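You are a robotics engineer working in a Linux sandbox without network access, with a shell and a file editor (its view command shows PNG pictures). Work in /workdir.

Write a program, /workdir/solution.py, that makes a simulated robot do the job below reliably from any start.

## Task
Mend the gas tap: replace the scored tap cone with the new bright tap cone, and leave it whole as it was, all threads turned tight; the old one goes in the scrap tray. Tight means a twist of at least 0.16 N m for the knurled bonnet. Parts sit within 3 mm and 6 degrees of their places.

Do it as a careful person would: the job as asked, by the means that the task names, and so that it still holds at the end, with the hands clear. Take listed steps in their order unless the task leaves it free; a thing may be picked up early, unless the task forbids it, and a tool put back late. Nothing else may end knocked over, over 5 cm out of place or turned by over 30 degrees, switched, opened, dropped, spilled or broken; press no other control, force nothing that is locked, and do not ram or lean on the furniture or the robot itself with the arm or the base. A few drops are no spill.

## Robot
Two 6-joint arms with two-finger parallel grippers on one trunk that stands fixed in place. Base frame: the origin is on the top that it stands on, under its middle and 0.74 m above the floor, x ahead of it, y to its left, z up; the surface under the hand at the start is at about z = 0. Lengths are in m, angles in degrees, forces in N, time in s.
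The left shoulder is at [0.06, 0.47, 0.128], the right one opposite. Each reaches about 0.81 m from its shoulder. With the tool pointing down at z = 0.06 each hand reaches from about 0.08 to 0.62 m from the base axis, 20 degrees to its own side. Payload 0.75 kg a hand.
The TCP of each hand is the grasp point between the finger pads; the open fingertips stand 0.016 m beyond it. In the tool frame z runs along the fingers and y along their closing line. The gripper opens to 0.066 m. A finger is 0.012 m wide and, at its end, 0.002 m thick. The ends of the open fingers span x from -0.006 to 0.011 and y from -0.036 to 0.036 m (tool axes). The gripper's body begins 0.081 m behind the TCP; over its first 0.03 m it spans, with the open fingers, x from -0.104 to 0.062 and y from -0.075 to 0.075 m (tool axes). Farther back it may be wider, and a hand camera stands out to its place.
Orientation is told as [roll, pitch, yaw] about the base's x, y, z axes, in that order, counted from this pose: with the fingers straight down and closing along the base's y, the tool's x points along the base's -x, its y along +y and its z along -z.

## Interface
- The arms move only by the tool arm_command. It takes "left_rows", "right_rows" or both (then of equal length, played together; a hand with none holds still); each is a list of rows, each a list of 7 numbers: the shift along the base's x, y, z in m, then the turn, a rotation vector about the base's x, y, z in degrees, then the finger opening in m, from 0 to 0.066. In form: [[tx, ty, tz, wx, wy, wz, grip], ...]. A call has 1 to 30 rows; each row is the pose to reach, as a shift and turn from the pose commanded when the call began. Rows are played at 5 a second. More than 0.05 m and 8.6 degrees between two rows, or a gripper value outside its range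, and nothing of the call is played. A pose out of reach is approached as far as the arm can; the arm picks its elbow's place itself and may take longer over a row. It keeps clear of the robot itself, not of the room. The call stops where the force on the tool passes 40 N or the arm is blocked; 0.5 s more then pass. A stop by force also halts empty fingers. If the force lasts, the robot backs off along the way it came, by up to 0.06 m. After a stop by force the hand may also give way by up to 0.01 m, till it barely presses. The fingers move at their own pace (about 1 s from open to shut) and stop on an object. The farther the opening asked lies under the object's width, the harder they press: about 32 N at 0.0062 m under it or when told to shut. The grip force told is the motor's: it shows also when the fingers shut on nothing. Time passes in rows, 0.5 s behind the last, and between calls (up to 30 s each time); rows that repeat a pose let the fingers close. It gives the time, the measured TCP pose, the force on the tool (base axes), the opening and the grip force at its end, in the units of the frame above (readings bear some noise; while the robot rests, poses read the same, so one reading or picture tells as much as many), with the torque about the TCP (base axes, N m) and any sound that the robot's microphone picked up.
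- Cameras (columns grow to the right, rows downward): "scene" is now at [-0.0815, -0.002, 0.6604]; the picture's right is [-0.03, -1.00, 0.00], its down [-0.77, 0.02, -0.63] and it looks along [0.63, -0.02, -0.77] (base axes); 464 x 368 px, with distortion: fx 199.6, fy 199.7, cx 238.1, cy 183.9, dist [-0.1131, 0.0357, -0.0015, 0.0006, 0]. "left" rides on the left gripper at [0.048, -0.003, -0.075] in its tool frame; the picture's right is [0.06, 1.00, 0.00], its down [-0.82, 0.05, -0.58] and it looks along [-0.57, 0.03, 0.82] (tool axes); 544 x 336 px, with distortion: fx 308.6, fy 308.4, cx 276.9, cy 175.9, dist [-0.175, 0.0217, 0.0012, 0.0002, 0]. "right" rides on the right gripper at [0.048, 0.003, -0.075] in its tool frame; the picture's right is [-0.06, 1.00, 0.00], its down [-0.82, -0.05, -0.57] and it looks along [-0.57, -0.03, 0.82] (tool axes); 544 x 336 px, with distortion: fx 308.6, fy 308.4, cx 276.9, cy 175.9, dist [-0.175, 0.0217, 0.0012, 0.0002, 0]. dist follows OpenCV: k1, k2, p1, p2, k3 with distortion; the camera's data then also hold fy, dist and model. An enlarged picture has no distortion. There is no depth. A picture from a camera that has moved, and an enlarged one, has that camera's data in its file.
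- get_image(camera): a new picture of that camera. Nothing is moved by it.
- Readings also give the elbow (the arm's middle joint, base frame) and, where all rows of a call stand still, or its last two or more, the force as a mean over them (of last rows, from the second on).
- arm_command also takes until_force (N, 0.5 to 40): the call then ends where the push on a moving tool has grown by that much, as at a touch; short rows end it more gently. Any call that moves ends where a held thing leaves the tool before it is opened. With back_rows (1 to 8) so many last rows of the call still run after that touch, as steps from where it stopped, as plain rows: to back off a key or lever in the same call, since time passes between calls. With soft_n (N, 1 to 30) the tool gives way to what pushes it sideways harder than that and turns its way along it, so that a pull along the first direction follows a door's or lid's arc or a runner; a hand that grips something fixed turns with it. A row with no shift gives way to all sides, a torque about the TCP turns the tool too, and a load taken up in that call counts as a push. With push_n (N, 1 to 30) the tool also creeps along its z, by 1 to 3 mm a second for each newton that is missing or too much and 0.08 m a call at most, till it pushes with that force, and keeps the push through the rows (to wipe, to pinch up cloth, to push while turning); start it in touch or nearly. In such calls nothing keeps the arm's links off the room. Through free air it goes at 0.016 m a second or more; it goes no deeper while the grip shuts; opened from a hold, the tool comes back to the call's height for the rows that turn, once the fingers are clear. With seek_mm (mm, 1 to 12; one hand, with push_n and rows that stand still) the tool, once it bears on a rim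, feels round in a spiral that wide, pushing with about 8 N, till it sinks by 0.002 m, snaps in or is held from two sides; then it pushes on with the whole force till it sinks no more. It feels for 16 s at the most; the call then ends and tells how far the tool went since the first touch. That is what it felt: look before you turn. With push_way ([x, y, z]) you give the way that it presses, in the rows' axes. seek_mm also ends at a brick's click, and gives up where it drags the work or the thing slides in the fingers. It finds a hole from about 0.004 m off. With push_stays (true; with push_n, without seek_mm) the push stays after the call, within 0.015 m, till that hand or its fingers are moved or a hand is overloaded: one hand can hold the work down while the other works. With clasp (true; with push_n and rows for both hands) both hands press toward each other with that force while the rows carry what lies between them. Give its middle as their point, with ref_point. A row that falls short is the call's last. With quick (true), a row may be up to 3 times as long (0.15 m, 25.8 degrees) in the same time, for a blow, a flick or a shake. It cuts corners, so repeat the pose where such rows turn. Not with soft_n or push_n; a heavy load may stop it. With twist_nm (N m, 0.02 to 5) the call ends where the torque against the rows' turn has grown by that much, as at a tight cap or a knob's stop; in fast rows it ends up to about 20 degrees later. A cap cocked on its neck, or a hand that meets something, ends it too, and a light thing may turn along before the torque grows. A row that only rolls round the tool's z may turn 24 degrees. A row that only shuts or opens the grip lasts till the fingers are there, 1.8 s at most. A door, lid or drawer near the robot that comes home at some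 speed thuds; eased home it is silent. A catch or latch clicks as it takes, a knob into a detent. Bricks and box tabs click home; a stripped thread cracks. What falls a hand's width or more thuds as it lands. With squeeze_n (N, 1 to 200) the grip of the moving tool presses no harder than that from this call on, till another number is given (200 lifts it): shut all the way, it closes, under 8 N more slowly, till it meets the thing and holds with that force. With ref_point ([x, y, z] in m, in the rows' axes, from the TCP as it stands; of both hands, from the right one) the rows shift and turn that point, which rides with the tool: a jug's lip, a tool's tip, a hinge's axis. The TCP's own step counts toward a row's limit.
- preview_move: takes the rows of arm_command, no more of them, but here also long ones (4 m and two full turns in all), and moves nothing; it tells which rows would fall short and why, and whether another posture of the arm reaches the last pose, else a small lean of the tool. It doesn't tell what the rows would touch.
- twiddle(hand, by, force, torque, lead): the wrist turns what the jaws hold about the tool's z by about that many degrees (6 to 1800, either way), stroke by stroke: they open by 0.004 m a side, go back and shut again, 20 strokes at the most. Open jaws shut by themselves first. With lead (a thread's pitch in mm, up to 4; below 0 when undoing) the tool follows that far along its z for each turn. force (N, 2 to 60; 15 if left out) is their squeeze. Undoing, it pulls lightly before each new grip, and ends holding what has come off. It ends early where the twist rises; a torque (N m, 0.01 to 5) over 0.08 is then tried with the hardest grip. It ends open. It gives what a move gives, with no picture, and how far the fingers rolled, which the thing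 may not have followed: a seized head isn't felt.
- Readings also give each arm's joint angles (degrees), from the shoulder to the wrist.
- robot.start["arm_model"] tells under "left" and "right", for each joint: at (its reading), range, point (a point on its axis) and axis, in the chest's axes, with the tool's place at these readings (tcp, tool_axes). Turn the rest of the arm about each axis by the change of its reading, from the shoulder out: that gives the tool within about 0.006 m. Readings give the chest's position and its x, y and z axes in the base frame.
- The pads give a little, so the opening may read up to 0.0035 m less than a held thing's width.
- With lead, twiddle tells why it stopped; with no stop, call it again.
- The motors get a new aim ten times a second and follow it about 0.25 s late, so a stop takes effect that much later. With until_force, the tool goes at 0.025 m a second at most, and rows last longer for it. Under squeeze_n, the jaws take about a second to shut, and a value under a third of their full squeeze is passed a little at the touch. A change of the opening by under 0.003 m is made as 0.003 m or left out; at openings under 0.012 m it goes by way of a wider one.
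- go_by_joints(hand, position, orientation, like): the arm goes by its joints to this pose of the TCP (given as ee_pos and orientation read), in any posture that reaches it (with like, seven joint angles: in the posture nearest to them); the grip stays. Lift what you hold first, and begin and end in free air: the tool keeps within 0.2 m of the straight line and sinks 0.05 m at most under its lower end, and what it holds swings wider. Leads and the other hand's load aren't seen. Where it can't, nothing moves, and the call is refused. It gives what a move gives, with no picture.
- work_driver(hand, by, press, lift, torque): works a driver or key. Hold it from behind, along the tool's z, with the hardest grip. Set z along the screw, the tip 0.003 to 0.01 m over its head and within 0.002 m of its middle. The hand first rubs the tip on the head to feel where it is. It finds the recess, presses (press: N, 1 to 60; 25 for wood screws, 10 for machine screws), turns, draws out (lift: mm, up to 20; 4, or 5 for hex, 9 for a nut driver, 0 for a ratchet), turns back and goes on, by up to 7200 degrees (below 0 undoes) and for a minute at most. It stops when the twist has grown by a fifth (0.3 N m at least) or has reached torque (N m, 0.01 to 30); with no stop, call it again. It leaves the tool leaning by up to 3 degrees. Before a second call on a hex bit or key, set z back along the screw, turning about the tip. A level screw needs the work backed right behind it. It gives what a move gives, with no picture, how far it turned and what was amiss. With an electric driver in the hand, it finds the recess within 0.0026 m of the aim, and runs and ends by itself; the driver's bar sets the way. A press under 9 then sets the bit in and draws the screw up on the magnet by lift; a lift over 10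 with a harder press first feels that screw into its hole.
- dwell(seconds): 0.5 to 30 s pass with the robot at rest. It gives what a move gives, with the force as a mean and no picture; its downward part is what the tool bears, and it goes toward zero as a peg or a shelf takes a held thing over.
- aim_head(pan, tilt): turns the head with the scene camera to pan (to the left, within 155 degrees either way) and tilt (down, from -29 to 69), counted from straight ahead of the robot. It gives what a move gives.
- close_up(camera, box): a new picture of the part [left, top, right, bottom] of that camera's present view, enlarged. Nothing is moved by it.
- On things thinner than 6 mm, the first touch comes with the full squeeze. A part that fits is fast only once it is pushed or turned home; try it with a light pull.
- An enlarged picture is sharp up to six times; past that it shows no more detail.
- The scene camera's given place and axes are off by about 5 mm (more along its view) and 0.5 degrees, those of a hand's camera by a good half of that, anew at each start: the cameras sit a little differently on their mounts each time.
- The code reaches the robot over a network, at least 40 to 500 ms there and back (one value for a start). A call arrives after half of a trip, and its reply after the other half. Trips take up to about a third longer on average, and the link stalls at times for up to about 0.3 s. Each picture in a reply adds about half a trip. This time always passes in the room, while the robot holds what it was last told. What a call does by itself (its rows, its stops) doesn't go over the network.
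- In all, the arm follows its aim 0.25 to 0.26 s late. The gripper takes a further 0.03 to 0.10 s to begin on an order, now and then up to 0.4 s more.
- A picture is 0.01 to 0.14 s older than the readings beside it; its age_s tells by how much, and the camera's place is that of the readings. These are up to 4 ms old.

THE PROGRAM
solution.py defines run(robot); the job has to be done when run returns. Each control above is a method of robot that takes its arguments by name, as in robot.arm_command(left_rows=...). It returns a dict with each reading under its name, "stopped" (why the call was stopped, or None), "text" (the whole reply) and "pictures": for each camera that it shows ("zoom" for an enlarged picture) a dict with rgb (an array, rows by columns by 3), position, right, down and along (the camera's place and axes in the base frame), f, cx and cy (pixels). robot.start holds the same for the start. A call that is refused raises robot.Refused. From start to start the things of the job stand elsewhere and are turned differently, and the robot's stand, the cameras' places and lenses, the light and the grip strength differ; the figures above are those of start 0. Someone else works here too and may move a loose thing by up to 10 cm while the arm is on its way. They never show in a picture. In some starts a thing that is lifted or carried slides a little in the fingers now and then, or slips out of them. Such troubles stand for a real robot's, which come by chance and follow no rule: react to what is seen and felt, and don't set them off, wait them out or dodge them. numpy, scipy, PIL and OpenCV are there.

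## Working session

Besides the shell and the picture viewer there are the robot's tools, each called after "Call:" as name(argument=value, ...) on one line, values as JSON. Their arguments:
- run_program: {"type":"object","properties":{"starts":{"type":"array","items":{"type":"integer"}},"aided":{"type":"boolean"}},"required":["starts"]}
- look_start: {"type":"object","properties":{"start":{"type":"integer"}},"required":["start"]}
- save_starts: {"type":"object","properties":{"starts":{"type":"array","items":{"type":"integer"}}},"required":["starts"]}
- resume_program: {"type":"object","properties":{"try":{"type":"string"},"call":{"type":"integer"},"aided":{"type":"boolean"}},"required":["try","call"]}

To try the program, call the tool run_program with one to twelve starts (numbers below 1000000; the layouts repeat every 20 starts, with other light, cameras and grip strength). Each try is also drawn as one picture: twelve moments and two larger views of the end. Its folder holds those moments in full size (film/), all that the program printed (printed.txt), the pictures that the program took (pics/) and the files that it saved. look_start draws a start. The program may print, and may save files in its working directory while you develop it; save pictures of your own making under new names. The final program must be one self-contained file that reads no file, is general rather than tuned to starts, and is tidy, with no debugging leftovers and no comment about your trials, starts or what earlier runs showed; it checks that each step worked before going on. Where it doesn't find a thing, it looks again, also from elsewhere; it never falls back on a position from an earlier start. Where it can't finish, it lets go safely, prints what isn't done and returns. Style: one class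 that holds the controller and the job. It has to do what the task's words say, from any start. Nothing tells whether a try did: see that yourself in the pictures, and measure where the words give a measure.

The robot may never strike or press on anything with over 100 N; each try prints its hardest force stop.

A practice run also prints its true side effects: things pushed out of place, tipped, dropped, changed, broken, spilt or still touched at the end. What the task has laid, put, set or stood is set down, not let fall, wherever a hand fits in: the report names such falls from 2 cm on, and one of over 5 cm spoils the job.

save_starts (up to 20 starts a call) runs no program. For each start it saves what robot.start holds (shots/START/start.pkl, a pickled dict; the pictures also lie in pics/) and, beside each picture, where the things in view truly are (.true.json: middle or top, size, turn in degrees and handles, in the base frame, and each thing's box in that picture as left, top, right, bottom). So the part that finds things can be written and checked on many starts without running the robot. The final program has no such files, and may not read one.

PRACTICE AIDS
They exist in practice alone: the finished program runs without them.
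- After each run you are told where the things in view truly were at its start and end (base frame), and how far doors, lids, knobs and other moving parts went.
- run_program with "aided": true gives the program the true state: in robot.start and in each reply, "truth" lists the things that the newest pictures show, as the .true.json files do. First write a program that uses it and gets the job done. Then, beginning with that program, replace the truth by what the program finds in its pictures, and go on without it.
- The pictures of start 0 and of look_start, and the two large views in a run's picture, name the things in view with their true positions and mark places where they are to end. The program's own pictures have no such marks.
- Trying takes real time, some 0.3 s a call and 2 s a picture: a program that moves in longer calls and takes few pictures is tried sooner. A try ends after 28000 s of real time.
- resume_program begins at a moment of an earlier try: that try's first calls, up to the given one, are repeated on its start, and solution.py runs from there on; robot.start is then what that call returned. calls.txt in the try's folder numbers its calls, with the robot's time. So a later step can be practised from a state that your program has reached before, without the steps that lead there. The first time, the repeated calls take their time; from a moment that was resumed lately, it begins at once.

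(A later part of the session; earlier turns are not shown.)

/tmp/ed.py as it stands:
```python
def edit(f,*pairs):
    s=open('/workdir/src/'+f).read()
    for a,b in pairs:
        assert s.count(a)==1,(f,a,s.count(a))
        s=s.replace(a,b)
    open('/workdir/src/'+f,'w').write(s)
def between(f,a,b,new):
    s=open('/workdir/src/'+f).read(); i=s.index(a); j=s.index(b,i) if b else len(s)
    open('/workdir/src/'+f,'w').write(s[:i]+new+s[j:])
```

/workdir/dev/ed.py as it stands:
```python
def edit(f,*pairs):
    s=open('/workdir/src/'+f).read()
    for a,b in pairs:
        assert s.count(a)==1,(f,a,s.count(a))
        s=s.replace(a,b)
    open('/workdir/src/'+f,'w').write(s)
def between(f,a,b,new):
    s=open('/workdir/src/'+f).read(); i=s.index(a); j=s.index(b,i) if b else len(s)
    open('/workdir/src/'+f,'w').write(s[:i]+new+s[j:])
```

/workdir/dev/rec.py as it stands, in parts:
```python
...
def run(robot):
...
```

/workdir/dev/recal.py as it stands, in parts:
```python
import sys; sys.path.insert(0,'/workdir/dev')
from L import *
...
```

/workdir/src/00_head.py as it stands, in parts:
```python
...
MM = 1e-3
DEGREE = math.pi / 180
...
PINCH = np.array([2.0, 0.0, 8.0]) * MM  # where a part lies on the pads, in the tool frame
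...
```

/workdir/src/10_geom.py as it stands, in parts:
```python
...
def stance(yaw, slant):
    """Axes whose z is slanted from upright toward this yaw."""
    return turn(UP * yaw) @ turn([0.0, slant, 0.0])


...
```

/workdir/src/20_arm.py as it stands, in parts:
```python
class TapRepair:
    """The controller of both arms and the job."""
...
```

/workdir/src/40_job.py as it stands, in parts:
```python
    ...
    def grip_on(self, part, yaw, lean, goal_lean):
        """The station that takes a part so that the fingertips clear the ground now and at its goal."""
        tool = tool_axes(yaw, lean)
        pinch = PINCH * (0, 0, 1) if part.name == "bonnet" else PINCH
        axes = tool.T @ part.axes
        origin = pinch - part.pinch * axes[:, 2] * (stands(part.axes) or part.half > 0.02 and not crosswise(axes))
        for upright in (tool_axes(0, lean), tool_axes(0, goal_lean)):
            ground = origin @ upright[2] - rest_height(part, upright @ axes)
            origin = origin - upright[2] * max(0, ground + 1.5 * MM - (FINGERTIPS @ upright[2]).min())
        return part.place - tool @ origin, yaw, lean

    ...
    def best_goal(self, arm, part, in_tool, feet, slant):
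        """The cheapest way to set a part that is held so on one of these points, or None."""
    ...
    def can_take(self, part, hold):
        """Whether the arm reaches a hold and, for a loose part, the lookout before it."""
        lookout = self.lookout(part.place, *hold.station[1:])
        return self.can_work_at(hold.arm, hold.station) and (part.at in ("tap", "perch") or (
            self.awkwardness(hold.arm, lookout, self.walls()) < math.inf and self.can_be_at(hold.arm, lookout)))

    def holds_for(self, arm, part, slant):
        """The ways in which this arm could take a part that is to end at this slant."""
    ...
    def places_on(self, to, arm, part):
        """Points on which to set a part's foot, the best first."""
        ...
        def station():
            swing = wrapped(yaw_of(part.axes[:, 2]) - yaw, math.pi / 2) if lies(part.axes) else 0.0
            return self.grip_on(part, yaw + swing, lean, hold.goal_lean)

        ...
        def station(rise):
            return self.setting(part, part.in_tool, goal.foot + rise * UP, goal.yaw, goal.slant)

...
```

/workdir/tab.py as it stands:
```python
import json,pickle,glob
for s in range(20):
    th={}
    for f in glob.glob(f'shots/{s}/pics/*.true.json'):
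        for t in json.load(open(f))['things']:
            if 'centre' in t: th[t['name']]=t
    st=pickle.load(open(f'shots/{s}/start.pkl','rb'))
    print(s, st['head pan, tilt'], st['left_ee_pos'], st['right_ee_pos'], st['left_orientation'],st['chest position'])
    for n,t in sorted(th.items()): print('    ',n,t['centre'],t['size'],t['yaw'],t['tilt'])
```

```bash
cd /workdir; sed -n 322,385p runs/036_start61/log.txt | cut -c1-170; grep -h "^screw_on" -A0 runs/036_start6[03]/log.txt; ls runs/036_start61; grep -n -i "bonnet" runs/036_start61/printed.txt | head
```

```text
    slide[506] r (270.0,-220.8,38.5) -> None | tcp (270.2,-220.4,38.2) tilt 0.2 F [-1, 0, -6] Mz -0.05 gap 38.4
    check_hold[509] r -> True | truth-est (-0.9,0.5,0.1) tilt 0/0 yaw 160.0/0
      .fit_held fit 0.90/70 (-0.6,0.1,7.3) s180 y0
  put[510] r tap 0 -> None
    carry[510] r goal c0.0 (366.5,-105.0,64.5) yaw50 lean-0 tap -> True | tcp (367.0,-105.7,167.7) tilt 0.4 F [-8, -9, -5] Mz 0.00 gap 38.4
      check_hold[511] r -> True | truth-est (0.6,-0.7,-0.2) tilt 1/0 yaw -140.0/60
        .fit_held fit 0.99/77 (-0.7,0.1,7.5) s180 y-0
    lower[512] r goal c0.0 (366.5,-105.0,64.5) yaw50 lean-0 -> True | tcp (366.8,-106.1,91.5) tilt 0.5 F [-1, -1, 8] Mz 0.02 gap 38.2
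      settle[512] r (366.1,-105.5,167.7) -> None | tcp (366.9,-106.1,168.5) tilt 0.5 F [-3, -4, -4] Mz 0.02 gap 38.4
      slide[513] r (366.1,-105.5,94.5) -> None | tcp (366.0,-105.5,93.5) tilt 0.2 F [0, 1, 1] Mz -0.01 gap 38.4
      press[529] r 2 -> None | tcp (366.8,-106.1,91.5) tilt 0.5 F [-1, -1, 8] Mz 0.02 gap 38.2
    let_go[531] r tap -> None | tcp (367.3,-105.7,91.7) tilt 0.4 F [3, 2, 0] Mz -0.02 gap 60.0
    slide[533] r (367.3,-105.7,126.7) -> None | tcp (367.8,-105.9,126.1) tilt 0.2 F [-2, -1, -5] Mz -0.01 gap 60.0
    measure[538] r bonnet -> True | truth-est (1.1,-0.7,0.3) tilt 0/0 yaw -143.0/60
      .locate fit 0.73/98 (366.9,-105.3,83.7) s0 y132
screw_on[539] bonnet -> True
  approach[539] bonnet hold right c0.0 yaw50 lean0>0 open66  s0 -> True
    measure[541] r bonnet -> True | truth-est (1.4,-0.7,2.3) tilt 0/0 yaw -143.0/60
      .locate fit 0.78/104 (366.6,-105.2,81.7) s0 y134
    slide[542] r (366.6,-105.2,90.2) -> None | tcp (366.5,-105.1,91.2) tilt 0.0 F [2, 4, 3] Mz -0.01 gap 66.0
    settle[551] r (366.6,-105.2,90.2) -> None | tcp (366.6,-105.3,89.6) tilt 0.2 F [3, 2, 1] Mz -0.02 gap 66.0
    measure[552] r bonnet -> True | truth-est (1.3,-0.9,0.3) tilt 0/0 yaw -143.0/60
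      .locate fit 0.75/100 (366.6,-105.1,83.7) s0 y151
    settle[553] r (366.6,-105.1,92.2) -> None | tcp (367.3,-104.7,92.6) tilt 0.3 F [2, 2, 0] Mz -0.01 gap 66.0
  roll[558] r 2.79 -> None | tcp (366.9,-104.4,93.1) tilt 0.4 F [2, 2, 0] Mz -0.03 gap 55.0
  settle[559] r (366.6,-105.0,90.2) -> None | tcp (366.1,-106.1,89.2) tilt 0.2 F [-1, -1, -1] Mz 0.04 gap 55.0
  shut_on[561] r bonnet -> True | tcp (366.3,-106.2,89.3) tilt 0.2 F [2, 2, 1] Mz -0.01 gap 38.9
  roll[562] r -2.79 -> None | tcp (367.3,-105.8,87.3) tilt 0.8 F [-2, -1, 9] Mz 0.04 gap 38.2
  roll[568] r 2.79 -> None | tcp (367.1,-106.1,88.0) tilt 0.7 F [0, 1, 0] Mz -0.01 gap 55.2
  settle[570] r (366.6,-105.0,90.2) -> None | tcp (367.0,-105.0,90.4) tilt 0.3 F [2, 2, 1] Mz 0.01 gap 55.2
  shut_on[572] r bonnet -> True | tcp (367.4,-105.3,90.4) tilt 0.3 F [1, 0, 0] Mz -0.02 gap 39.1
  roll[573] r -2.79 -> None | tcp (367.3,-105.3,88.7) tilt 0.6 F [-1, -1, 9] Mz -0.03 gap 39.1
  roll[579] r 2.79 -> None | tcp (366.8,-105.0,89.8) tilt 0.5 F [1, 1, 0] Mz 0.01 gap 55.2
  settle[581] r (366.6,-105.0,90.2) -> None | tcp (367.1,-104.7,89.9) tilt 0.7 F [-1, -1, -2] Mz 0.02 gap 55.2
  shut_on[582] r bonnet -> True | tcp (367.7,-105.3,89.8) tilt 0.6 F [1, 1, 0] Mz -0.05 gap 38.9
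  roll[583] r -2.79 -> None | tcp (367.8,-104.6,88.9) tilt 0.7 F [0, -1, -3] Mz 0.03 gap 38.2
  roll[587] r 2.79 -> None | tcp (367.5,-104.7,89.7) tilt 0.5 F [-2, -3, -1] Mz -0.01 gap 55.2
  settle[589] r (366.6,-105.0,90.2) -> None | tcp (367.5,-104.5,89.8) tilt 0.5 F [-1, -2, -2] Mz 0.07 gap 55.2
  shut_on[590] r bonnet -> True | tcp (368.0,-105.1,89.9) tilt 0.5 F [1, 1, 0] Mz 0.03 gap 38.9
  roll[591] r -2.79 -> stopped in row 14 (right hand): the torque grew by the amount asked; the commanded pose is now the measured one | tcp (366.8,-106.5,89.4) tilt 0.1 
    !! call 591 t 610.3 stopped in row 14 (right hand): the torque grew by the amount asked; the commanded pose is now the measured one 
  tighten[593] r bonnet -> True | tcp (367.7,-105.2,90.7) tilt 0.0 F [0, -2, 0] Mz 0.38 gap 39.1
    roll[595] r 0 -> None | tcp (366.1,-107.1,90.2) tilt 0.2 F [-2, -3, -1] Mz 0.03 gap 55.2
    settle[596] r (366.6,-105.0,90.2) -> None | tcp (366.3,-104.0,90.4) tilt 0.1 F [0, 1, -1] Mz -0.02 gap 55.2
    shut_on[600] r bonnet -> True | tcp (367.7,-105.2,90.7) tilt 0.0 F [1, 0, 1] Mz -0.04 gap 39.1
    roll[601] r -0.0256 -> None | tcp (367.7,-105.2,90.7) tilt 0.0 F [0, -2, 0] Mz 0.38 gap 39.1
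  roll[604] r 0 -> None | tcp (367.8,-105.0,91.1) tilt 0.0 F [-2, -3, -2] Mz 0.02 gap 55.2
  settle[605] r (366.6,-105.0,90.2) -> None | tcp (367.2,-104.9,90.6) tilt 0.1 F [5, 5, 2] Mz -0.02 gap 55.2
  slide[607] r (367.2,-104.9,125.6) -> None | tcp (367.4,-105.0,125.9) tilt 0.2 F [0, -1, -5] Mz -0.02 gap 55.2
  measure[613] r bonnet -> True | truth-est (1.4,-1.0,-0.2) tilt 0/0 yaw -163.0/60
    .locate fit 0.80/106 (366.6,-105.0,79.2) s0 y161
bring[614] knob tap -> None t=666
  plan[614] knob tap -> hold right c0.0 yaw68 lean0>-0 open64 tap s0
  take[614] knob hold right c0.0 yaw68 lean0>-0 open64 tap s0 -> True
    approach[614] knob hold right c0.0 yaw68 lean0>-0 open64 tap s0 -> True
      sight[616] r knob (219.7,-79.6,11.7) 0.3 -> True | truth-est (1.3,-0.2,-0.4) tilt 0/0 yaw -94.0/-0
        .identify fit 0.88/69 score 1.03 (220.7,-79.7,11.4) s0 y-112
      measure[618] r knob -> True | truth-est (2.6,-0.2,0.2) tilt 0/0 yaw -94.0/-0
        .locate fit 0.68/55 (219.4,-79.7,10.8) s0 y-71
      slide[619] r (220.1,-77.8,20.8) -> None | tcp (220.1,-78.3,20.8) tilt 0.2 F [1, 1, 2] Mz 0.04 gap 66.0
      settle[627] r (220.1,-77.8,20.8) -> None | tcp (220.4,-77.3,20.6) tilt 0.2 F [0, 1, -1] Mz 0.00 gap 66.0
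      measure[628] r knob -> True | truth-est (2.6,-0.5,-0.5) tilt 0/0 yaw -94.0/-0
        .locate fit 0.72/64 (219.3,-79.4,11.5) s0 y-70
    shut_on[629] r knob -> True | tcp (220.5,-77.3,20.7) tilt 0.3 F [0, 1, -1] Mz -0.03 gap 33.4
screw_on[570] bonnet -> True
--
screw_on[550] bonnet -> True
calls.pkl
calls.txt
film
film.png
log.txt
pics
printed.txt
solution.py
states.pkl
views.pkl
```

```bash
cd /workdir; python3 - <<'E'
import sys; sys.path.insert(0,'/workdir/dev')
from ed import edit, between
edit('40_job.py',
 ("""        pinch = PINCH * (0, 0, 1) if part.name == "bonnet" else PINCH
""","""        turned = part.name == "bonnet" or (part.name, part.at) == ("new cone", "tap")
        pinch = PINCH * (0, 0, 1) if turned else PINCH  # what the wrist turns has to lie on its axis
"""))
E
cat dev/x5.py; cat mk.sh final.sh
```

```text
import random
def experiment(job):
    rng = random.Random(int(abs(job.reading['left_ee_pos'][0]) * 1e4))
    plain = TapRepair.carry; done = set()
    def carry(self, arm, goal, to):
        part = arm.held; key = part.name, self.dropping_to
        if key not in done and rng.random() < globals().get('CHANCE', 0.3):
            here = self.tcp(arm); f = rng.uniform(0.1, 0.9)
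            height = self.travel_height(arm.lean, part) if rng.random() < 0.7 else here[2]
            there = here + f * (goal.foot - here) * FLAT * (height > here[2] or here[2] > 0.1)
            self.move(arm, (np.r_[here[:2], max(height, here[2])], arm.yaw, arm.lean), (np.r_[there[:2], max(height, here[2])], arm.yaw, arm.lean))
            log('DROP', part.name, 'from', mm(self.tcp(arm)))
            self.set_grip(arm, min(arm.width + 0.012, OPEN)); self.set_grip(arm, 0)
        done.add(key)
        return plain(self, arm, goal, to)
    TapRepair.carry = carry
    bring = TapRepair.bring
    def bring2(self, name, to):
        self.dropping_to = to; return bring(self, name, to)
    TapRepair.bring = bring2
    job.mend()
#!/bin/bash
cd /workdir; cat src/*.py dev/rec.py "$@" > solution.py; python3 -m py_compile solution.py
#!/bin/bash
cd /workdir; cat src/*.py src/90_run.py.txt > solution.py; python3 -m py_compile solution.py; wc -l solution.py
```

```bash
cd /workdir; ./mk.sh dev/x5.py
```

```text
(no output)
```

Call:
run_program(starts=[64,65,66,67,68,69,70,71,72,73,74,75], aided=true)

```text
start 64: the program ran to its end; ended at 820 s after 755 calls; force stops 0; side effects: none; picture: runs/037_start64/film.png
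truly, at the start (base frame, m): bright tap cone middle [0.366, 0.054, 0.024], turned 105.0 degrees; knurled bonnet middle [0.38, -0.05, 0.079], turned -90.0 degrees; tap knob middle [0.38, -0.05, 0.127], turned -90.0 degrees; scrap tray top [0.392, -0.272, 0.006], turned -106.0 degrees; scrap tray middle [0.392, -0.272, 0.018], turned -106.0 degrees; leaflet middle [0.631, -0.125, 0.133], turned -102.0 degrees
truly, at the end (base frame, m): bright tap cone middle [0.38, -0.05, 0.068], turned 86.0 degrees; knurled bonnet middle [0.38, -0.05, 0.079], turned 96.0 degrees; tap knob middle [0.38, -0.05, 0.127], turned -93.0 degrees; scored tap cone middle [0.404, -0.28, 0.03], turned -114.0 degrees; scrap tray top [0.392, -0.271, 0.006], turned -106.0 degrees; scrap tray middle [0.392, -0.271, 0.018], turned -106.0 degrees
The tap is mended.
done 820.2

start 65: the program ran to its end; ended at 780 s after 731 calls; force stops 0; side effects: none; picture: runs/037_start65/film.png
truly, at the start (base frame, m): bright tap cone middle [0.153, 0.115, 0.024], turned -49.0 degrees; knurled bonnet middle [0.28, 0.05, 0.079], turned -90.0 degrees; tap knob middle [0.28, 0.05, 0.127], turned -90.0 degrees; scrap tray top [0.368, -0.211, 0.006], turned -90.0 degrees; leaflet middle [0.46, 0.15, 0.133], turned -94.0 degrees; scrap tray middle [0.368, -0.211, 0.018], turned -90.0 degrees
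truly, at the end (base frame, m): tap spring middle [0.279, 0.051, 0.077], turned -76.0 degrees; knurled bonnet middle [0.28, 0.05, 0.079], turned 151.0 degrees; tap knob middle [0.28, 0.05, 0.127], turned -85.0 degrees; scored tap cone middle [0.374, -0.206, 0.03], turned -116.0 degrees; scrap tray top [0.368, -0.211, 0.006], turned -90.0 degrees; scrap tray middle [0.368, -0.211, 0.018], turned -90.0 degrees; leaflet middle [0.46, 0.15, 0.133], turned -94.0 degrees
The tap is mended.
done 780.1

start 66: the program ran to its end; ended at 1050 s after 871 calls; force stops 0; side effects: none; picture: runs/037_start66/film.png
truly, at the start (base frame, m): bright tap cone middle [0.386, 0.105, 0.024], turned 70.0 degrees; knurled bonnet middle [0.28, 0.05, 0.079], turned -90.0 degrees; tap knob middle [0.28, 0.05, 0.127], turned -90.0 degrees; scrap tray top [0.15, -0.174, 0.006], turned -99.0 degrees; leaflet middle [0.547, -0.077, 0.133], turned -96.0 degrees; scrap tray middle [0.15, -0.174, 0.018], turned -99.0 degrees
truly, at the end (base frame, m): bright tap cone middle [0.28, 0.05, 0.068], turned -92.0 degrees; tap spindle middle [0.353, -0.14, 0.009], turned 48.0 degrees; knurled bonnet middle [0.28, 0.05, 0.08], turned 91.0 degrees; tap knob middle [0.278, 0.05, 0.11], turned -88.0 degrees; scored tap cone middle [0.151, -0.175, 0.03], turned -86.0 degrees; scrap tray top [0.15, -0.174, 0.006], turned -99.0 degrees; scrap tray middle [0.15, -0.174, 0.018], turned -99.0 degrees
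Stopped: the knob could not be gripped. Not done: press the knob home.
done 1049.5

start 67: the program ran to its end; ended at 823 s after 761 calls; force stops 0; side effects: none; picture: runs/037_start67/film.png
truly, at the start (base frame, m): bright tap cone middle [0.237, 0.211, 0.024], turned 154.0 degrees; knurled bonnet middle [0.33, 0.1, 0.079], turned -90.0 degrees; tap knob middle [0.33, 0.1, 0.127], turned -90.0 degrees; scrap tray top [0.2, -0.01, 0.006], turned -74.0 degrees; leaflet middle [0.542, 0.187, 0.133], turned -106.0 degrees; scrap tray middle [0.2, -0.01, 0.018], turned -74.0 degrees
truly, at the end (base frame, m): knurled bonnet middle [0.33, 0.1, 0.079], turned 141.0 degrees; tap knob middle [0.33, 0.101, 0.127], turned -162.0 degrees; scored tap cone middle [0.192, -0.017, 0.03], turned -105.0 degrees; scrap tray top [0.191, -0.017, 0.006], turned -69.0 degrees; leaflet middle [0.542, 0.187, 0.133], turned -106.0 degrees; scrap tray middle [0.191, -0.017, 0.018], turned -69.0 degrees
The tap is mended.
done 823.3

start 68: the program ran to its end; ended at 2407 s after 1776 calls; force stops 0; side effects: tap bonnet on the floor; picture: runs/037_start68/film.png
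truly, at the start (base frame, m): bright tap cone middle [0.444, 0.187, 0.024], turned 90.0 degrees; knurled bonnet middle [0.38, 0.05, 0.079], turned -90.0 degrees; tap knob middle [0.38, 0.05, 0.127], turned -90.0 degrees; scrap tray top [0.246, -0.146, 0.006], turned -117.0 degrees; scrap tray middle [0.246, -0.146, 0.018], turned -117.0 degrees; leaflet middle [0.632, 0.149, 0.133], turned -90.0 degrees
truly, at the end (base frame, m): bright tap cone middle [0.38, 0.05, 0.068], turned 89.0 degrees; tap spring middle [0.381, 0.049, 0.077], turned -87.0 degrees; tap spindle middle [0.381, 0.05, 0.106], turned -93.0 degrees; tap knob middle [0.24, 0.101, 0.011], turned -117.0 degrees; scored tap cone middle [0.248, -0.145, 0.016], turned 125.0 degrees; scrap tray top [0.246, -0.146, 0.006], turned -117.0 degrees; scrap tray middle [0.246, -0.146, 0.018], turned -117.0 degrees
Stopped: the bonnet could not be brought to the tap. Not done: screw the bonnet tight; press the knob home.
done 2406.8

start 69: the program ran to its end; ended at 1208 s after 670 calls; force stops 0; side effects: none; picture: runs/037_start69/film.png
truly, at the start (base frame, m): bright tap cone middle [0.212, 0.16, 0.024], turned 60.0 degrees; knurled bonnet middle [0.33, 0.0, 0.079], turned -90.0 degrees; tap knob middle [0.33, 0.0, 0.127], turned -90.0 degrees; scrap tray top [0.316, -0.194, 0.006], turned -97.0 degrees; scrap tray middle [0.316, -0.194, 0.018], turned -97.0 degrees; leaflet middle [0.605, 0.013, 0.133], turned -92.0 degrees
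truly, at the end (base frame, m): bright tap cone middle [0.212, 0.16, 0.024], turned 60.0 degrees; tap spindle middle [0.106, 0.166, 0.023], turned -82.0 degrees; knurled bonnet middle [0.267, 0.255, 0.019], turned 122.0 degrees; tap knob middle [0.187, 0.055, 0.011], turned -103.0 degrees; scored tap cone middle [0.303, -0.089, 0.014], turned 3.0 degrees; scrap tray top [0.316, -0.195, 0.006], turned -97.0 degrees; scrap tray middle [0.316, -0.195, 0.018], turned -97.0 degrees
Stopped: the old cone was not found. Not done: put the scored cone in the scrap tray; put in the new cone; put back the spring; put back the spindle; screw the bonnet tight; press the knob home.
done 1208.1

start 70: the program ran to its end; ended at 1048 s after 733 calls; force stops 0; side effects: none; picture: runs/037_start70/film.png
truly, at the start (base frame, m): bright tap cone middle [0.235, 0.088, 0.024], turned -87.0 degrees; knurled bonnet middle [0.33, 0.0, 0.079], turned -90.0 degrees; tap knob middle [0.33, 0.0, 0.127], turned -90.0 degrees; scrap tray top [0.303, -0.182, 0.006], turned -104.0 degrees; scrap tray middle [0.303, -0.182, 0.018], turned -104.0 degrees; leaflet middle [0.587, 0.095, 0.133], turned -75.0 degrees
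truly, at the end (base frame, m): bright tap cone middle [0.33, 0.0, 0.068], turned -89.0 degrees; tap spring middle [0.33, 0.001, 0.077], turned -23.0 degrees; tap spindle middle [0.33, 0.0, 0.106], turned -81.0 degrees; knurled bonnet middle [0.33, 0.0, 0.08], turned 96.0 degrees; tap knob middle [0.33, 0.0, 0.127], turned -88.0 degrees; scored tap cone middle [0.305, -0.182, 0.03], turned -101.0 degrees; scrap tray top [0.303, -0.182, 0.006], turned -104.0 degrees; scrap tray middle [0.303, -0.182, 0.018], turned -104.0 degrees
The tap is mended.
done 1048.2

start 71: the program ran to its end; ended at 946 s after 761 calls; force stops 0; side effects: none; picture: runs/037_start71/film.png
truly, at the start (base frame, m): bright tap cone middle [0.3, 0.213, 0.024], turned -4.0 degrees; knurled bonnet middle [0.33, 0.1, 0.079], turned -90.0 degrees; tap knob middle [0.33, 0.1, 0.127], turned -90.0 degrees; scrap tray top [0.191, -0.118, 0.006], turned -102.0 degrees; scrap tray middle [0.191, -0.118, 0.018], turned -102.0 degrees; leaflet middle [0.57, 0.077, 0.133], turned -77.0 degrees
truly, at the end (base frame, m): knurled bonnet middle [0.33, 0.1, 0.08], turned -169.0 degrees; tap knob middle [0.33, 0.1, 0.127], turned -91.0 degrees; scored tap cone middle [0.193, -0.117, 0.03], turned -113.0 degrees; scrap tray top [0.191, -0.118, 0.006], turned -102.0 degrees; scrap tray middle [0.191, -0.118, 0.018], turned -102.0 degrees
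The tap is mended.
done 945.5

start 72: the program ran to its end; ended at 770 s after 734 calls; force stops 0; side effects: none; picture: runs/037_start72/film.png
truly, at the start (base frame, m): bright tap cone middle [0.396, 0.056, 0.024], turned 7.0 degrees; knurled bonnet middle [0.38, -0.05, 0.079], turned -90.0 degrees; tap knob middle [0.38, -0.05, 0.127], turned -90.0 degrees; scrap tray top [0.271, -0.241, 0.006], turned -112.0 degrees; scrap tray middle [0.271, -0.241, 0.018], turned -112.0 degrees; leaflet middle [0.63, -0.082, 0.133], turned -104.0 degrees
truly, at the end (base frame, m): bright tap cone middle [0.38, -0.05, 0.068], turned 86.0 degrees; knurled bonnet middle [0.38, -0.05, 0.079], turned 75.0 degrees; tap knob middle [0.38, -0.05, 0.127], turned -91.0 degrees; scored tap cone middle [0.273, -0.243, 0.03], turned -97.0 degrees; scrap tray top [0.271, -0.241, 0.006], turned -112.0 degrees; scrap tray middle [0.271, -0.241, 0.018], turned -112.0 degrees
The tap is mended.
done 769.6

start 73: the program ran to its end; ended at 850 s after 803 calls; force stops 0; side effects: none; picture: runs/037_start73/film.png
truly, at the start (base frame, m): bright tap cone middle [0.246, 0.016, 0.024], turned -70.0 degrees; knurled bonnet middle [0.38, -0.1, 0.079], turned -90.0 degrees; tap knob middle [0.38, -0.1, 0.127], turned -90.0 degrees; scrap tray top [0.261, -0.305, 0.006], turned -124.0 degrees; scrap tray middle [0.261, -0.305, 0.018], turned -124.0 degrees; leaflet middle [0.617, -0.195, 0.133], turned -73.0 degrees
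truly, at the end (base frame, m): knurled bonnet middle [0.38, -0.1, 0.079], turned 77.0 degrees; tap knob middle [0.379, -0.1, 0.127], turned -94.0 degrees; scored tap cone middle [0.266, -0.309, 0.03], turned -106.0 degrees; scrap tray top [0.261, -0.305, 0.006], turned -124.0 degrees; scrap tray middle [0.261, -0.305, 0.018], turned -124.0 degrees
The tap is mended.
done 849.7

start 74: the program ran to its end; ended at 910 s after 722 calls; force stops 0; side effects: none; picture: runs/037_start74/film.png
truly, at the start (base frame, m): bright tap cone middle [0.228, -0.079, 0.024], turned -78.0 degrees; knurled bonnet middle [0.38, -0.1, 0.079], turned -90.0 degrees; tap knob middle [0.38, -0.1, 0.127], turned -90.0 degrees; scrap tray top [0.324, -0.295, 0.006], turned -108.0 degrees; scrap tray middle [0.324, -0.295, 0.018], turned -108.0 degrees
truly, at the end (base frame, m): knurled bonnet middle [0.38, -0.1, 0.079], turned 66.0 degrees; tap knob middle [0.38, -0.1, 0.127], turned -90.0 degrees; scored tap cone middle [0.324, -0.293, 0.03], turned -107.0 degrees; scrap tray top [0.323, -0.295, 0.006], turned -108.0 degrees; scrap tray middle [0.323, -0.295, 0.018], turned -108.0 degrees
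The tap is mended.
done 910.0

start 75: the program ran to its end; ended at 782 s after 786 calls; force stops 0; side effects: none; picture: runs/037_start75/film.png
truly, at the start (base frame, m): bright tap cone middle [0.371, 0.213, 0.024], turned -53.0 degrees; knurled bonnet middle [0.33, -0.05, 0.079], turned -90.0 degrees; tap knob middle [0.33, -0.05, 0.127], turned -90.0 degrees; scrap tray top [0.203, -0.16, 0.006], turned -73.0 degrees; scrap tray middle [0.203, -0.16, 0.018], turned -73.0 degrees; leaflet middle [0.565, 0.013, 0.133], turned -73.0 degrees
truly, at the end (base frame, m): bright tap cone middle [0.371, 0.213, 0.024], turned -53.0 degrees; tap spindle middle [0.33, -0.05, 0.106], turned -90.0 degrees; knurled bonnet middle [0.33, -0.05, 0.079], turned -90.0 degrees; tap knob middle [0.358, -0.198, 0.018], turned -125.0 degrees; scrap tray top [0.206, -0.166, 0.006], turned -76.0 degrees; scrap tray middle [0.206, -0.166, 0.018], turned -76.0 degrees
Stopped: the knob could not be brought to the table. Not done: pull off the knob; unscrew the bonnet; take out the spindle; take out the spring; put the scored cone in the scrap tray; put in the new cone; put back the spring; put back the spindle; screw the bonnet tight; press the knob home.
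done 782.3
```

```bash
cd /workdir; python3 dev/tab.py runs/037_start* | grep -E '^==|[A-Z]{4}|:|line_up' | grep -v "^ CALIB" | cut -c1-600; grep -c DROP runs/037_start*/log.txt | tr '\n' ' '
```

```text
== runs/037_start64
175 spindle table    |r52 m m c DROP CARRY199! c!(92,172,43 t0/0) LOSE200 s s s FIND208 s
369 line_up True     88.0/-90 m m m
401 spring tap       |r31 L0>-0 s m m c DROP CARRY427! c!(-89,-171,-87 t1/1) LOSE428 s s s FIND436 s |r31 L0>-0 s m m c c m
== runs/037_start65
273 old cone tray    |r67 L12>12 CALIBRATE275 m m c c m
384 line_up True     -87.0/90 m m m
509 bonnet tap       |l-84 L0>-0 APPROACH509! s m!(65,-17,0 t0/0) GIVE_UP513 FIND518 s |l-132 s m m c c m
== runs/037_start66
280 old cone tray    |r67 L12>12 CALIBRATE282 m m c c m
347 new cone tap     |l-63 L0>-0 s m m c DROP <381  thud> CARRY383! c!(107,55,-74 t0/0) LOSE384 s s s s FIND394 s |l36 L24>24 s m m c c(0,-0,-1 t83/87) m |l4 L40>-44 s m m c c m |l-86 L0>-0 s m m c c m
550 line_up True     -92.0/-90 m m m
664 bonnet tap       |l-61 L0>-0 s m m c DROP c m
841 press_home       m(-0,0,-17 t0/0) m(0,-0,-18 t0/0) SHUT_ON859! SHUT_ON864! SHUT_ON869!
   Stopped: the knob could not be gripped. Not done: press the knob home. done 1049.5
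== runs/037_start67
234 spring table     |l-53 m m c DROP <255  thud> CARRY257! c!(82,-215,38 t0/1) LOSE258 s s s s FIND268 s
381 line_up True     90.0/90 m m m
493 bonnet tap       |l-82 L0>-0 APPROACH493! s m!(-64,7,-0 t0/0) GIVE_UP497 FIND503 s |l-116 L0>-0 s m m c c m
636 knob tap         |l-71 L0>-0 s m m c DROP <659  thud> CARRY661! c!(-153,26,-133 t1/0) LOSE662 FIND664 s |l-1 L24>24 s m m c c m
== runs/037_start68
270 old cone tray    |l-52 L24>24 m m c DROP CARRY294! c!(134,197,-1 t1/1) LOSE295 s s s s s FIND307 s |r71 L-12>0 CALIBRATE318 s m m c(0,-0,2 t83/88) c(-0,1,-1 t84/89) m(-0,2,-0 t84/88)
433 line_up True     89.0/91 m m m
463 spring tap       |l-59 s m m c DROP CARRY487! c!(-155,148,-84 t0/1) LOSE488 s s s FIND496 s |l-59 s m m c c m
591 bonnet tap       |l-62 L0>-0 s m m c DROP <614  thud, thud, thud> CARRY615! c!(-58,141,-133 t0/0) LOSE616 s FIND620 f!(-971,300,-884 t90/0) s!(-971,300,-884 t90/0) SCAN631 s!(-971,300,-884 t90/0) s!(-971,300,-884 t90/0) s!(-971,300,-884 t90/0) s!(-971,300,-884 t90/0) s!(-971,300,-884 t90/0) SCAN638 s!(-971,300,-884 t90/0) s!(-971,300,-884 t90/0) s!(-971,300,-884 t90/0) s!(-971,300,-884 t90/0) s!(-971,300,-884 t90/0) SCAN646 s!(-971,300,-884 t90/0) s!(-971,300,-884 t90/0) s!(-971,300,-884 t90/0) s!(-971,300,-884 t90/0) s!(-971,300,-884 t90/0) SCAN654 s!(-971,300,-884 t90/0) s!(-971,300,-884
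   Stopped: the bonnet could not be brought to the tap. Not done: screw the bonnet tight; press the knob home. done 2406.8
== runs/037_start69
272 old cone tray    |r61 CALIBRATE274 m m c DROP CARRY310! c!(14,192,7 t1/0) LOSE311 s s s s s FIND324 s!(-13,102,-80 t113/0) SCAN333 s!(-13,102,-80 t113/0) s!(-13,102,-80 t113/0) s!(-13,102,-80 t113/0) s!(-13,102,-80 t113/0) SCAN339 s!(-13,102,-80 t113/0) s!(-13,102,-80 t113/0) s!(-13,102,-80 t113/0) s!(-13,102,-80 t113/0) s!(-13,102,-80 t113/0) SCAN346 s!(-13,102,-80 t113/0) s!(-13,102,-80 t113/0) s!(-13,102,-80 t113/0) s!(-13,102,-80 t113/0) SCAN352 s! s! s! SCAN357 s!(-13,102,-80 t113/0) s!(-13,102,-80 t113/0) s!(-13,102,-80 t113/0) s!(-13,102,-80 t113/0) s!(-13,102,-80 t113/0) SCAN364 s!
   Stopped: the old cone was not found. Not done: put the scored cone in the scrap tray; put in the new cone; put back the spring; put back the spindle; screw the bonnet tight; press the knob home. done 1208.1
== runs/037_start70
274 old cone tray    |r60 CALIBRATE276 m m c c(5,1,-3 t1/0) m
381 line_up True     -90.0/90 m m m
417 spring tap       |l-38 APPROACH417! s m!(-72,4,1 t0/0) GIVE_UP421 FIND427 s |l-77 L0>-0 s m m c c m
== runs/037_start71
80 bonnet table      |l-54 m m c DROP <152  thud> CARRY154! c!(128,82,75 t0/0) LOSE155 s s FIND161 s
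170 spindle table    |l-54 m m c DROP CARRY192! c!(130,-117,40 t1/0) LOSE193 s s s FIND201 s |l-114 L12>0 s m m c(2,-1,0 t102/90) c(1,0,0 t102/90) m!(2,-0,-1 t102/90) FIND254 s |l35 L-40>62 s m m c c m
454 line_up True     -90.0/90 m m m
560 bonnet tap       |l-141 s m m c DROP c m
681 knob tap         |l-71 L0>-0 s m m c DROP c m
== runs/037_start72
231 spring table     |r52 m m c(0,-0,5 t0/0) DROP <252  thud> CARRY254! c!(309,124,40 t0/0) LOSE255 s s s(2,-4,0 t0/0) s FIND265 s(2,-4,1 t0/0)
362 line_up True     87.0/-90 m m m
394 spring tap       |r116 L0>-0 s(2,-4,1 t0/0) m(2,-4,1 t0/0) m(2,-4,1 t0/0) c(4,-3,3 t0/0) DROP <417  thud> CARRY419! c!(-212,-101,-94 t0/1) LOSE420 s s s FIND428 s |r93 L0>-0 s m m c c m
== runs/037_start73
379 line_up True     -92.0/-90 m m m
409 spring tap       |r17 s m m c DROP <431  thud> CARRY433! c!(36,-249,-94 t1/1) LOSE434 s s s FIND442 s! SCAN451 s! s |r-120 L52>-38 APPROACH455! s(4,4,2 t90/0) |r17 APPROACH457! s |r60 L52>-38 s(1,4,-0 t90/90) m(2,5,0 t90/90) m(2,5,1 t90/90) c c(4,4,4 t178/1) m(5,4,1 t180/0) |r17 s(1,3,1 t180/0) m(1,3,1 t180/0) m(1,3,1 t180/0) c(0,4,5 t180/0) c(-1,1,4 t180/0) m(-0,-0,1 t180/0)
== runs/037_start74
365 line_up True     -91.0/-90 m m m
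444 spindle tap      |r33 L0>-0 s m m c DROP c m
490 bonnet tap       |r21 L0>-0 s m m c DROP <511  thud> CARRY513! c!(95,-219,-134 t0/0) LOSE514 s FIND518 s |r35 L0>-0 s m m c c m
== runs/037_start75
43 knob table        |r57 m m <57  pop> c DROP <63  thud> CARRY65! c!(145,-41,72 t3/0) LOSE66 s FIND71 s |r172 L-12>-12 s m m c c m |r-34 s m m c c m |r-34 s m m c c m |r-33 s m m c c m |r-33 L0>-0 s m m c c m |r-33 s m m c c m |r-34 s m m c c m |r-33 L0>-0 s m m c c m |r-34 s m m c c m |r-34 s m m c c m |r-33 s m m c c m |r-34 s m m c c m |r-34 L0>-0 s m m c c m |r-34 s m m c c m |r-33 s m m c c m
   Stopped: the knob could not be brought to the table. Not done: pull off the knob; unscrew the bonnet; take out the spindle; take out the spring; put the scored cone in the scrap tray; put in the new cone; put back the spring; put back the spindle; screw the bonnet tight; press the knob home. done 782.3
runs/037_start64/log.txt:2 runs/037_start65/log.txt:0 runs/037_start66/log.txt:2 runs/037_start67/log.txt:2 runs/037_start68/log.txt:3 runs/037_start69/log.txt:1 runs/037_start70/log.txt:0 runs/037_start71/log.txt:4 runs/037_start72/log.txt:2 runs/037_start73/log.txt:1 runs/037_start74/log.txt:2 runs/037_start75/log.txt:1 
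```

```bash
cd /workdir; grep -n "^bring.*spindle tap" runs/037_start66/log.txt; awk '/^bring.*spindle tap/{f=1} f' runs/037_start66/log.txt | grep -vE "^\s+\.(locate|identify)" | sed -n '1,62p' | cut -c1-190
```

```text
408:bring[623] spindle tap -> None t=802
bring[623] spindle tap -> None t=802
  plan[623] spindle tap -> hold left c0.0 yaw-29 lean0>-0 open36 tap s0
  take[623] spindle hold left c0.0 yaw-29 lean0>-0 open36 tap s0 -> True
    approach[623] spindle hold left c0.0 yaw-29 lean0>-0 open36 tap s0 -> True
      sight[624] l spindle (351.1,311.0,22.4) 0.3 -> True | truth-est (0.7,-1.7,0.7) tilt 0/0 yaw -56.0/0
      measure[626] l spindle -> True | truth-est (1.4,-1.2,1.8) tilt 0/0 yaw -56.0/0
      slide[627] l (352.2,309.0,35.2) -> None | tcp (351.9,309.2,35.7) tilt 0.1 F [0, -1, 4] Mz -0.05 gap 35.7
      settle[635] l (352.2,309.0,35.2) -> None | tcp (351.2,310.0,34.6) tilt 0.3 F [0, -1, -1] Mz -0.01 gap 35.7
      measure[636] l spindle -> True | truth-est (1.4,-0.5,2.0) tilt 0/0 yaw -56.0/0
      settle[637] l (352.1,308.4,35.0) -> None | tcp (351.8,307.9,36.1) tilt 0.2 F [-2, 0, -2] Mz 0.03 gap 35.7
    shut_on[639] l spindle -> True | tcp (351.7,307.5,36.2) tilt 0.2 F [2, 0, 0] Mz -0.01 gap 6.5
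    slide[640] l (351.7,307.5,48.2) -> None | tcp (350.8,307.1,48.6) tilt 0.2 F [1, -1, -6] Mz 0.01 gap 6.5
    check_hold[643] l -> True | truth-est (0.7,-1.3,1.8) tilt 1/0 yaw -55.0/0
      .fit_held fit 0.88/45 (2.1,0.1,15.5) s180 y0
  put[644] l tap 0 -> None
    carry[644] l goal c0.0 (276.9,56.0,83.0) yaw-62 lean-0 tap -> True | tcp (276.7,55.2,142.4) tilt 0.2 F [-4, 8, -3] Mz 0.05 gap 6.5
      check_hold[645] l -> True | truth-est (-0.0,-0.5,0.8) tilt 0/0 yaw -88.0/-33
        .fit_held fit 0.94/49 (2.2,0.2,15.2) s180 y0
    lower[646] l goal c0.0 (276.9,56.0,83.0) yaw-62 lean-0 -> True | tcp (278.1,53.2,120.2) tilt 0.2 F [-1, 1, 8] Mz 0.02 gap 6.5
      settle[646] l (277.8,53.9,142.4) -> None | tcp (276.8,54.4,141.4) tilt 0.7 F [-3, 6, -3] Mz 0.01 gap 6.5
      slide[648] l (277.8,53.9,124.1) -> None | tcp (277.7,54.0,121.8) tilt 0.1 F [-1, 2, 2] Mz -0.02 gap 6.5
      press[653] l 2 -> None | tcp (278.1,53.2,120.2) tilt 0.2 F [-1, 1, 8] Mz 0.02 gap 6.5
    let_go[655] l tap -> None | tcp (278.3,54.4,117.9) tilt 0.3 F [3, -6, 2] Mz 0.02 gap 27.4
    slide[657] l (278.3,54.4,152.9) -> None | tcp (277.5,54.6,152.7) tilt 0.2 F [0, 0, -3] Mz 0.01 gap 27.4
    measure[663] l spindle -> True | truth-est (0.8,0.3,0.7) tilt 0/0 yaw -89.0/-34
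bring[664] bonnet tap -> None t=858
  plan[664] bonnet tap -> hold left c0.0 yaw-61 lean0>-0 open66 tap s0
  take[664] bonnet hold left c0.0 yaw-61 lean0>-0 open66 tap s0 -> True
    approach[664] bonnet hold left c0.0 yaw-61 lean0>-0 open66 tap s0 -> True
      sight[666] l bonnet (210.4,200.2,19.1) 0.3 -> True | truth-est (0.3,-0.5,0.1) tilt 0/0 yaw 104.0/0
      measure[668] l bonnet -> True | truth-est (1.9,-0.5,1.0) tilt 0/0 yaw 104.0/0
      slide[669] l (208.9,200.3,26.5) -> None | tcp (209.2,199.7,27.1) tilt 0.3 F [0, -2, 3] Mz 0.03 gap 66.0
      settle[677] l (208.9,200.3,26.5) -> None | tcp (209.2,199.9,27.1) tilt 0.2 F [-1, 1, -2] Mz 0.00 gap 66.0
      measure[678] l bonnet -> True | truth-est (2.1,-0.5,0.4) tilt 0/0 yaw 104.0/0
    shut_on[679] l bonnet -> True | tcp (208.9,199.6,27.3) tilt 0.2 F [0, 0, 1] Mz 0.00 gap 38.1
    slide[680] l (208.9,199.6,39.3) -> None | tcp (208.8,198.9,38.5) tilt 0.3 F [0, -1, -7] Mz 0.02 gap 38.1
    check_hold[683] l -> True | truth-est (1.0,-0.3,1.0) tilt 0/0 yaw 104.0/-0
      .fit_held fit 0.82/66 (0.3,0.1,8.6) s180 y-0
  put[684] l tap 0 -> None
    DROP bonnet from (209.0,198.1,39.7)
    carry[687] l goal c0.0 (276.9,55.9,64.5) yaw-62 lean-0 tap -> True | tcp (277.7,57.9,167.7) tilt 0.4 F [-5, 8, -4] Mz 0.01 gap 38.2
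      check_hold[688] l -> True | truth-est (0.1,-0.2,0.6) tilt 1/1 yaw 103.0/-2
        .fit_held fit 0.81/83 (2.2,0.2,22.3) s180 y92
    lower[689] l goal c0.0 (276.9,55.9,64.5) yaw-62 lean-0 -> True | tcp (278.1,54.2,105.6) tilt 0.3 F [0, 0, 7] Mz -0.03 gap 38.2
      settle[689] l (277.8,53.9,167.7) -> None | tcp (277.5,54.3,166.8) tilt 0.3 F [2, -1, -1] Mz 0.02 gap 38.2
      slide[692] l (277.8,53.9,109.3) -> None | tcp (277.7,54.9,108.8) tilt 0.1 F [-1, 2, 1] Mz 0.00 gap 38.2
      press[705] l 2 -> None | tcp (278.1,54.2,105.6) tilt 0.3 F [0, 0, 7] Mz -0.03 gap 38.2
    let_go[707] l tap -> None | tcp (278.6,54.4,105.9) tilt 0.3 F [1, 0, 0] Mz -0.04 gap 60.1
    slide[709] l (278.6,54.4,140.9) -> None | tcp (279.4,54.0,141.8) tilt 0.4 F [3, -9, 0] Mz 0.04 gap 60.1
    measure[714] l bonnet -> True | truth-est (0.7,-0.2,0.4) tilt 0/0 yaw 103.0/-2
screw_on[715] bonnet -> True
  approach[715] bonnet hold left c0.0 yaw-62 lean0>0 open66  s0 -> True
    measure[717] l bonnet -> True | truth-est (0.8,-0.5,0.9) tilt 0/0 yaw 103.0/-2
    slide[718] l (277.0,56.4,91.6) -> None | tcp (276.5,56.7,91.6) tilt 0.0 F [0, -1, 2] Mz -0.05 gap 66.0
    settle[726] l (277.0,56.4,91.6) -> None | tcp (276.7,57.0,91.7) tilt 0.1 F [0, 2, -1] Mz 0.00 gap 66.0
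    measure[727] l bonnet -> True | truth-est (1.3,-0.4,0.4) tilt 0/0 yaw 103.0/-2
  roll[730] l 2.79 -> None | tcp (276.4,55.8,93.0) tilt 0.1 F [3, -5, 0] Mz -0.06 gap 55.0
  settle[731] l (276.9,56.0,90.2) -> None | tcp (275.6,55.9,91.1) tilt 0.2 F [0, 1, -1] Mz -0.02 gap 55.0
  shut_on[734] l bonnet -> True | tcp (276.4,56.1,91.3) tilt 0.3 F [3, -3, 0] Mz -0.03 gap 39.0
  roll[735] l -2.79 -> None | tcp (277.7,55.6,88.8) tilt 1.0 F [-1, 1, 8] Mz -0.06 gap 38.1
  roll[741] l 2.79 -> None | tcp (278.2,54.9,90.7) tilt 1.2 F [-2, 4, -1] Mz 0.02 gap 55.0
  settle[743] l (276.9,56.0,90.2) -> None | tcp (276.7,55.2,90.1) tilt 0.2 F [-1, 2, 0] Mz 0.01 gap 55.0
```

```bash
cd /workdir; awk '/DROP/{f=1} f' runs/037_start75/log.txt | grep -vE "slide|settle" | sed -n '1,62p' | cut -c1-190
```

```text
    DROP knob from (217.9,-16.5,167.8)
    !! call 63 t 92.7  thud
    carry[65] r goal c0.1 (190.0,-10.0,0.0) yaw74 lean1 table -> False | tcp (188.8,-6.1,86.2) tilt 0.2 F [0, 2, 2] Mz 0.02 gap 0.0
      check_hold[66] r -> False | truth-est (144.7,-40.6,72.0) tilt 3/0 yaw -90.0/18
    lose[66] r -> False
      take_stock[68]  -> None
        go_and_look[68] (375.4,214.5,23.7) -> l
        sight[70] l new cone (375.4,214.5,23.7) 0.4 -> True | truth-est (0.7,-2.0,0.5) tilt 0/0 yaw -53.0/0
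          .identify fit 0.88/94 score 0.82 (375.4,214.4,23.5) s0 y173
          .identify fit 0.04/3 score 0.00 (362.0,202.7,10.9) s0 y-123
  find[71] knob -> None | truth-est (1.9,-2.1,-1.1) tilt 85/87 yaw 81.0/-8
    .spot_part [(290.0,-234.0,0.0) (179.0,-261.0,0.0) (263.0,-213.0,0.0) (233.0,-253.5,0.0)]
    .identify fit 0.60/55 score 0.27 (283.2,-219.0,20.9) s62 y13
    .identify fit 0.44/41 score 0.17 (181.3,-247.6,10.9) s180 y-102
    .identify fit 0.40/31 score 0.17 (272.8,-216.8,24.6) s87 y106
    .identify fit 0.53/49 score 0.12 (219.9,-238.9,20.9) s62 y-77
    .spot_part [(257.0,6.0,0.0) (245.0,-84.0,0.0) (137.0,-105.0,0.0) (134.0,-135.0,0.0)]
    .identify fit 0.89/88 score 0.72 (258.5,5.2,18.4) s87 y-7
    .identify fit 0.40/30 score 0.25 (243.2,-91.8,24.6) s87 y-78
    .identify fit 0.37/36 score 0.17 (146.4,-112.4,24.6) s87 y15
    .identify fit 0.60/57 score 0.23 (139.3,-121.9,20.2) s75 y12
    .spot_part []
    .spot_part [(291.0,-234.0,0.0) (294.0,-195.0,0.0)]
    .identify fit 0.58/53 score 0.23 (282.8,-219.1,21.0) s62 y13
    .identify fit 0.64/59 score 0.18 (280.5,-208.5,21.0) s62 y13
    .spot_part []
    .spot_part []
    go_and_look[78] (258.5,5.2,18.4) -> l
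    sight[79] l knob (258.5,5.2,18.4) 0.3 -> True | truth-est (1.9,-2.1,-1.1) tilt 85/87 yaw 81.0/-8
      .identify fit 0.60/45 score 0.60 (257.2,6.5,19.1) s87 y-8
  plan[80] knob table -> hold right c2.5 yaw172 lean-12>-12 open64 table s-87
  take[80] knob hold right c2.5 yaw172 lean-12>-12 open64 table s-87 -> True
    approach[80] knob hold right c2.5 yaw172 lean-12>-12 open64 table s-87 -> True
      sight[82] r knob (257.2,6.5,19.1) 0.3 -> True | truth-est (1.1,-0.7,-0.7) tilt 85/87 yaw 81.0/-8
        .identify fit 0.74/58 score 0.87 (258.0,5.1,18.7) s87 y-8
      measure[84] r knob -> True | truth-est (2.7,-0.8,-1.2) tilt 85/87 yaw 81.0/-8
        .locate fit 0.51/38 (256.3,5.1,19.2) s87 y-8
      measure[93] r knob -> True | truth-est (2.8,-0.2,-1.7) tilt 85/87 yaw 81.0/-7
        .locate fit 0.57/43 (256.3,4.6,19.7) s87 y-7
    shut_on[94] r knob -> True | tcp (251.8,5.2,27.6) tilt 0.2 F [0, -1, -1] Mz 0.02 gap 34.6
    check_hold[100] r -> True | truth-est (1.1,-0.8,0.3) tilt 85/84 yaw 81.0/-10
      .fit_held fit 0.98/42 (2.8,-0.1,11.1) s84 y0
  put[101] r table -1.52 -> None
    carry[101] r goal c2.1 (360.0,-200.0,0.0) yaw-33 lean-9 table -> True | tcp (364.6,-201.8,94.8) tilt 0.5 F [1, 1, 4] Mz 0.01 gap 34.6
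      check_hold[103] r -> True | truth-est (1.2,2.8,1.8) tilt 88/87 yaw -124.0/132
        .fit_held fit 0.95/41 (2.8,-0.1,11.1) s84 y0
    is_clear[104] r (360.0,-200.0,0.0) table -> True
    lower[105] r goal c2.1 (360.0,-200.0,0.0) yaw-33 lean-9 -> True | tcp (363.3,-202.2,25.8) tilt 0.4 F [0, 0, 6] Mz 0.03 gap 34.6
      press[119] r 2 -> None | tcp (363.3,-202.2,25.8) tilt 0.4 F [0, 0, 6] Mz 0.03 gap 34.6
    let_go[121] r table -> None | tcp (363.5,-202.2,26.1) tilt 0.4 F [1, 0, -1] Mz 0.02 gap 55.4
    measure[128] r knob -> True | truth-est (1.7,2.7,2.0) tilt 85/87 yaw -126.0/148
      .locate fit 0.47/35 (360.3,-201.3,16.0) s87 y146
  plan[129] knob table -> hold right c0.8 yaw-34 lean0>0 open64 table s-87
  take[129] knob hold right c0.8 yaw-34 lean0>0 open64 table s-87 -> True
    approach[129] knob hold right c0.8 yaw-34 lean0>0 open64 table s-87 -> True
      sight[131] r knob (360.3,-201.3,16.0) 0.3 -> True | truth-est (1.5,1.4,-0.3) tilt 85/87 yaw -126.0/146
        .identify fit 0.70/54 score 0.83 (360.5,-200.0,18.3) s87 y146
      measure[133] r knob -> True | truth-est (2.4,2.0,0.0) tilt 85/87 yaw -126.0/147
        .locate fit 0.61/46 (359.6,-200.6,18.0) s87 y147
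      measure[143] r knob -> True | truth-est (2.7,2.1,0.9) tilt 85/87 yaw -126.0/146
        .locate fit 0.65/50 (359.3,-200.7,17.1) s87 y146
    shut_on[144] r knob -> True | tcp (361.6,-201.7,26.4) tilt 0.0 F [-3, -2, 1] Mz 0.01 gap 34.6
```

```bash
cd /workdir/dev; cat > st.py <<'E'
from L import *
def load(run,call=None):
    f=glob.glob('/workdir/runs/'+run)[0]; n=int(run.split('start')[1])%20
    st=pickle.load(open('/workdir/shots/%d/start.pkl'%n,'rb'))
    job=TapRepair(SimpleNamespace(start=st))
    S=pickle.load(open(f+'/states.pkl','rb'))
    d,_=pickle.loads(S[max(k for k in S if call is None or k<=call)])
    job.tap,job.tray,job.leaflet,job.free=d['tap'],d['tray'],d['leaflet'],d['free']; job.main=[a for a in job.arms if a.side==d['main'].side][0]
    for n,p in d['parts'].items():
        q=job.parts[n]; q.place,q.axes,q.at,q.seen=p.place,p.axes,p.at,p.seen
    return job
E
python3 - <<'E'
from st import *
job=load('037_start75',140); k=job.parts['knob']; k.at='table';k.seen=True
k.place=np.array([360.3,-201.3,18])*MM; k.axes=stance(146*DEGREE,87*DEGREE)
print('leaflet',job.leaflet[0],'tray',job.tray[0],'main',job.main.side)
for arm in job.arms:
    print(arm.side,[tuple(np.round(p[:2]*1e3)) for p in job.places_on('table',arm,k)])
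    H=[h for h in job.holds_for(arm,k,0.0) if h.cost<1e9]
    for h in sorted(H,key=lambda h:h.cost)[:12]:
        g=job.best_goal(arm,k,h.in_tool,job.places_on('table',arm,k),h.slant)
        print(' ',round(h.cost,1),np.round(np.degrees(h.station[1:])),round(h.goal_lean/DEGREE),job.can_take(k,h),g and g.cost)
E
```

```text
leaflet [ 0.48 -0.02  0.  ] tray [ 0.21 -0.16  0.  ] main right
left [(np.float64(190.0), np.float64(-10.0)), (np.float64(200.0), np.float64(40.0)), (np.float64(140.0), np.float64(-40.0)), (np.float64(80.0), np.float64(-140.0)), (np.float64(150.0), np.float64(30.0)), (np.float64(240.0), np.float64(70.0))]
right [(np.float64(190.0), np.float64(-10.0)), (np.float64(360.0), np.float64(-200.0)), (np.float64(370.0), np.float64(-250.0)), (np.float64(320.0), np.float64(-280.0)), (np.float64(380.0), np.float64(-300.0)), (np.float64(270.0), np.float64(-300.0))]
```

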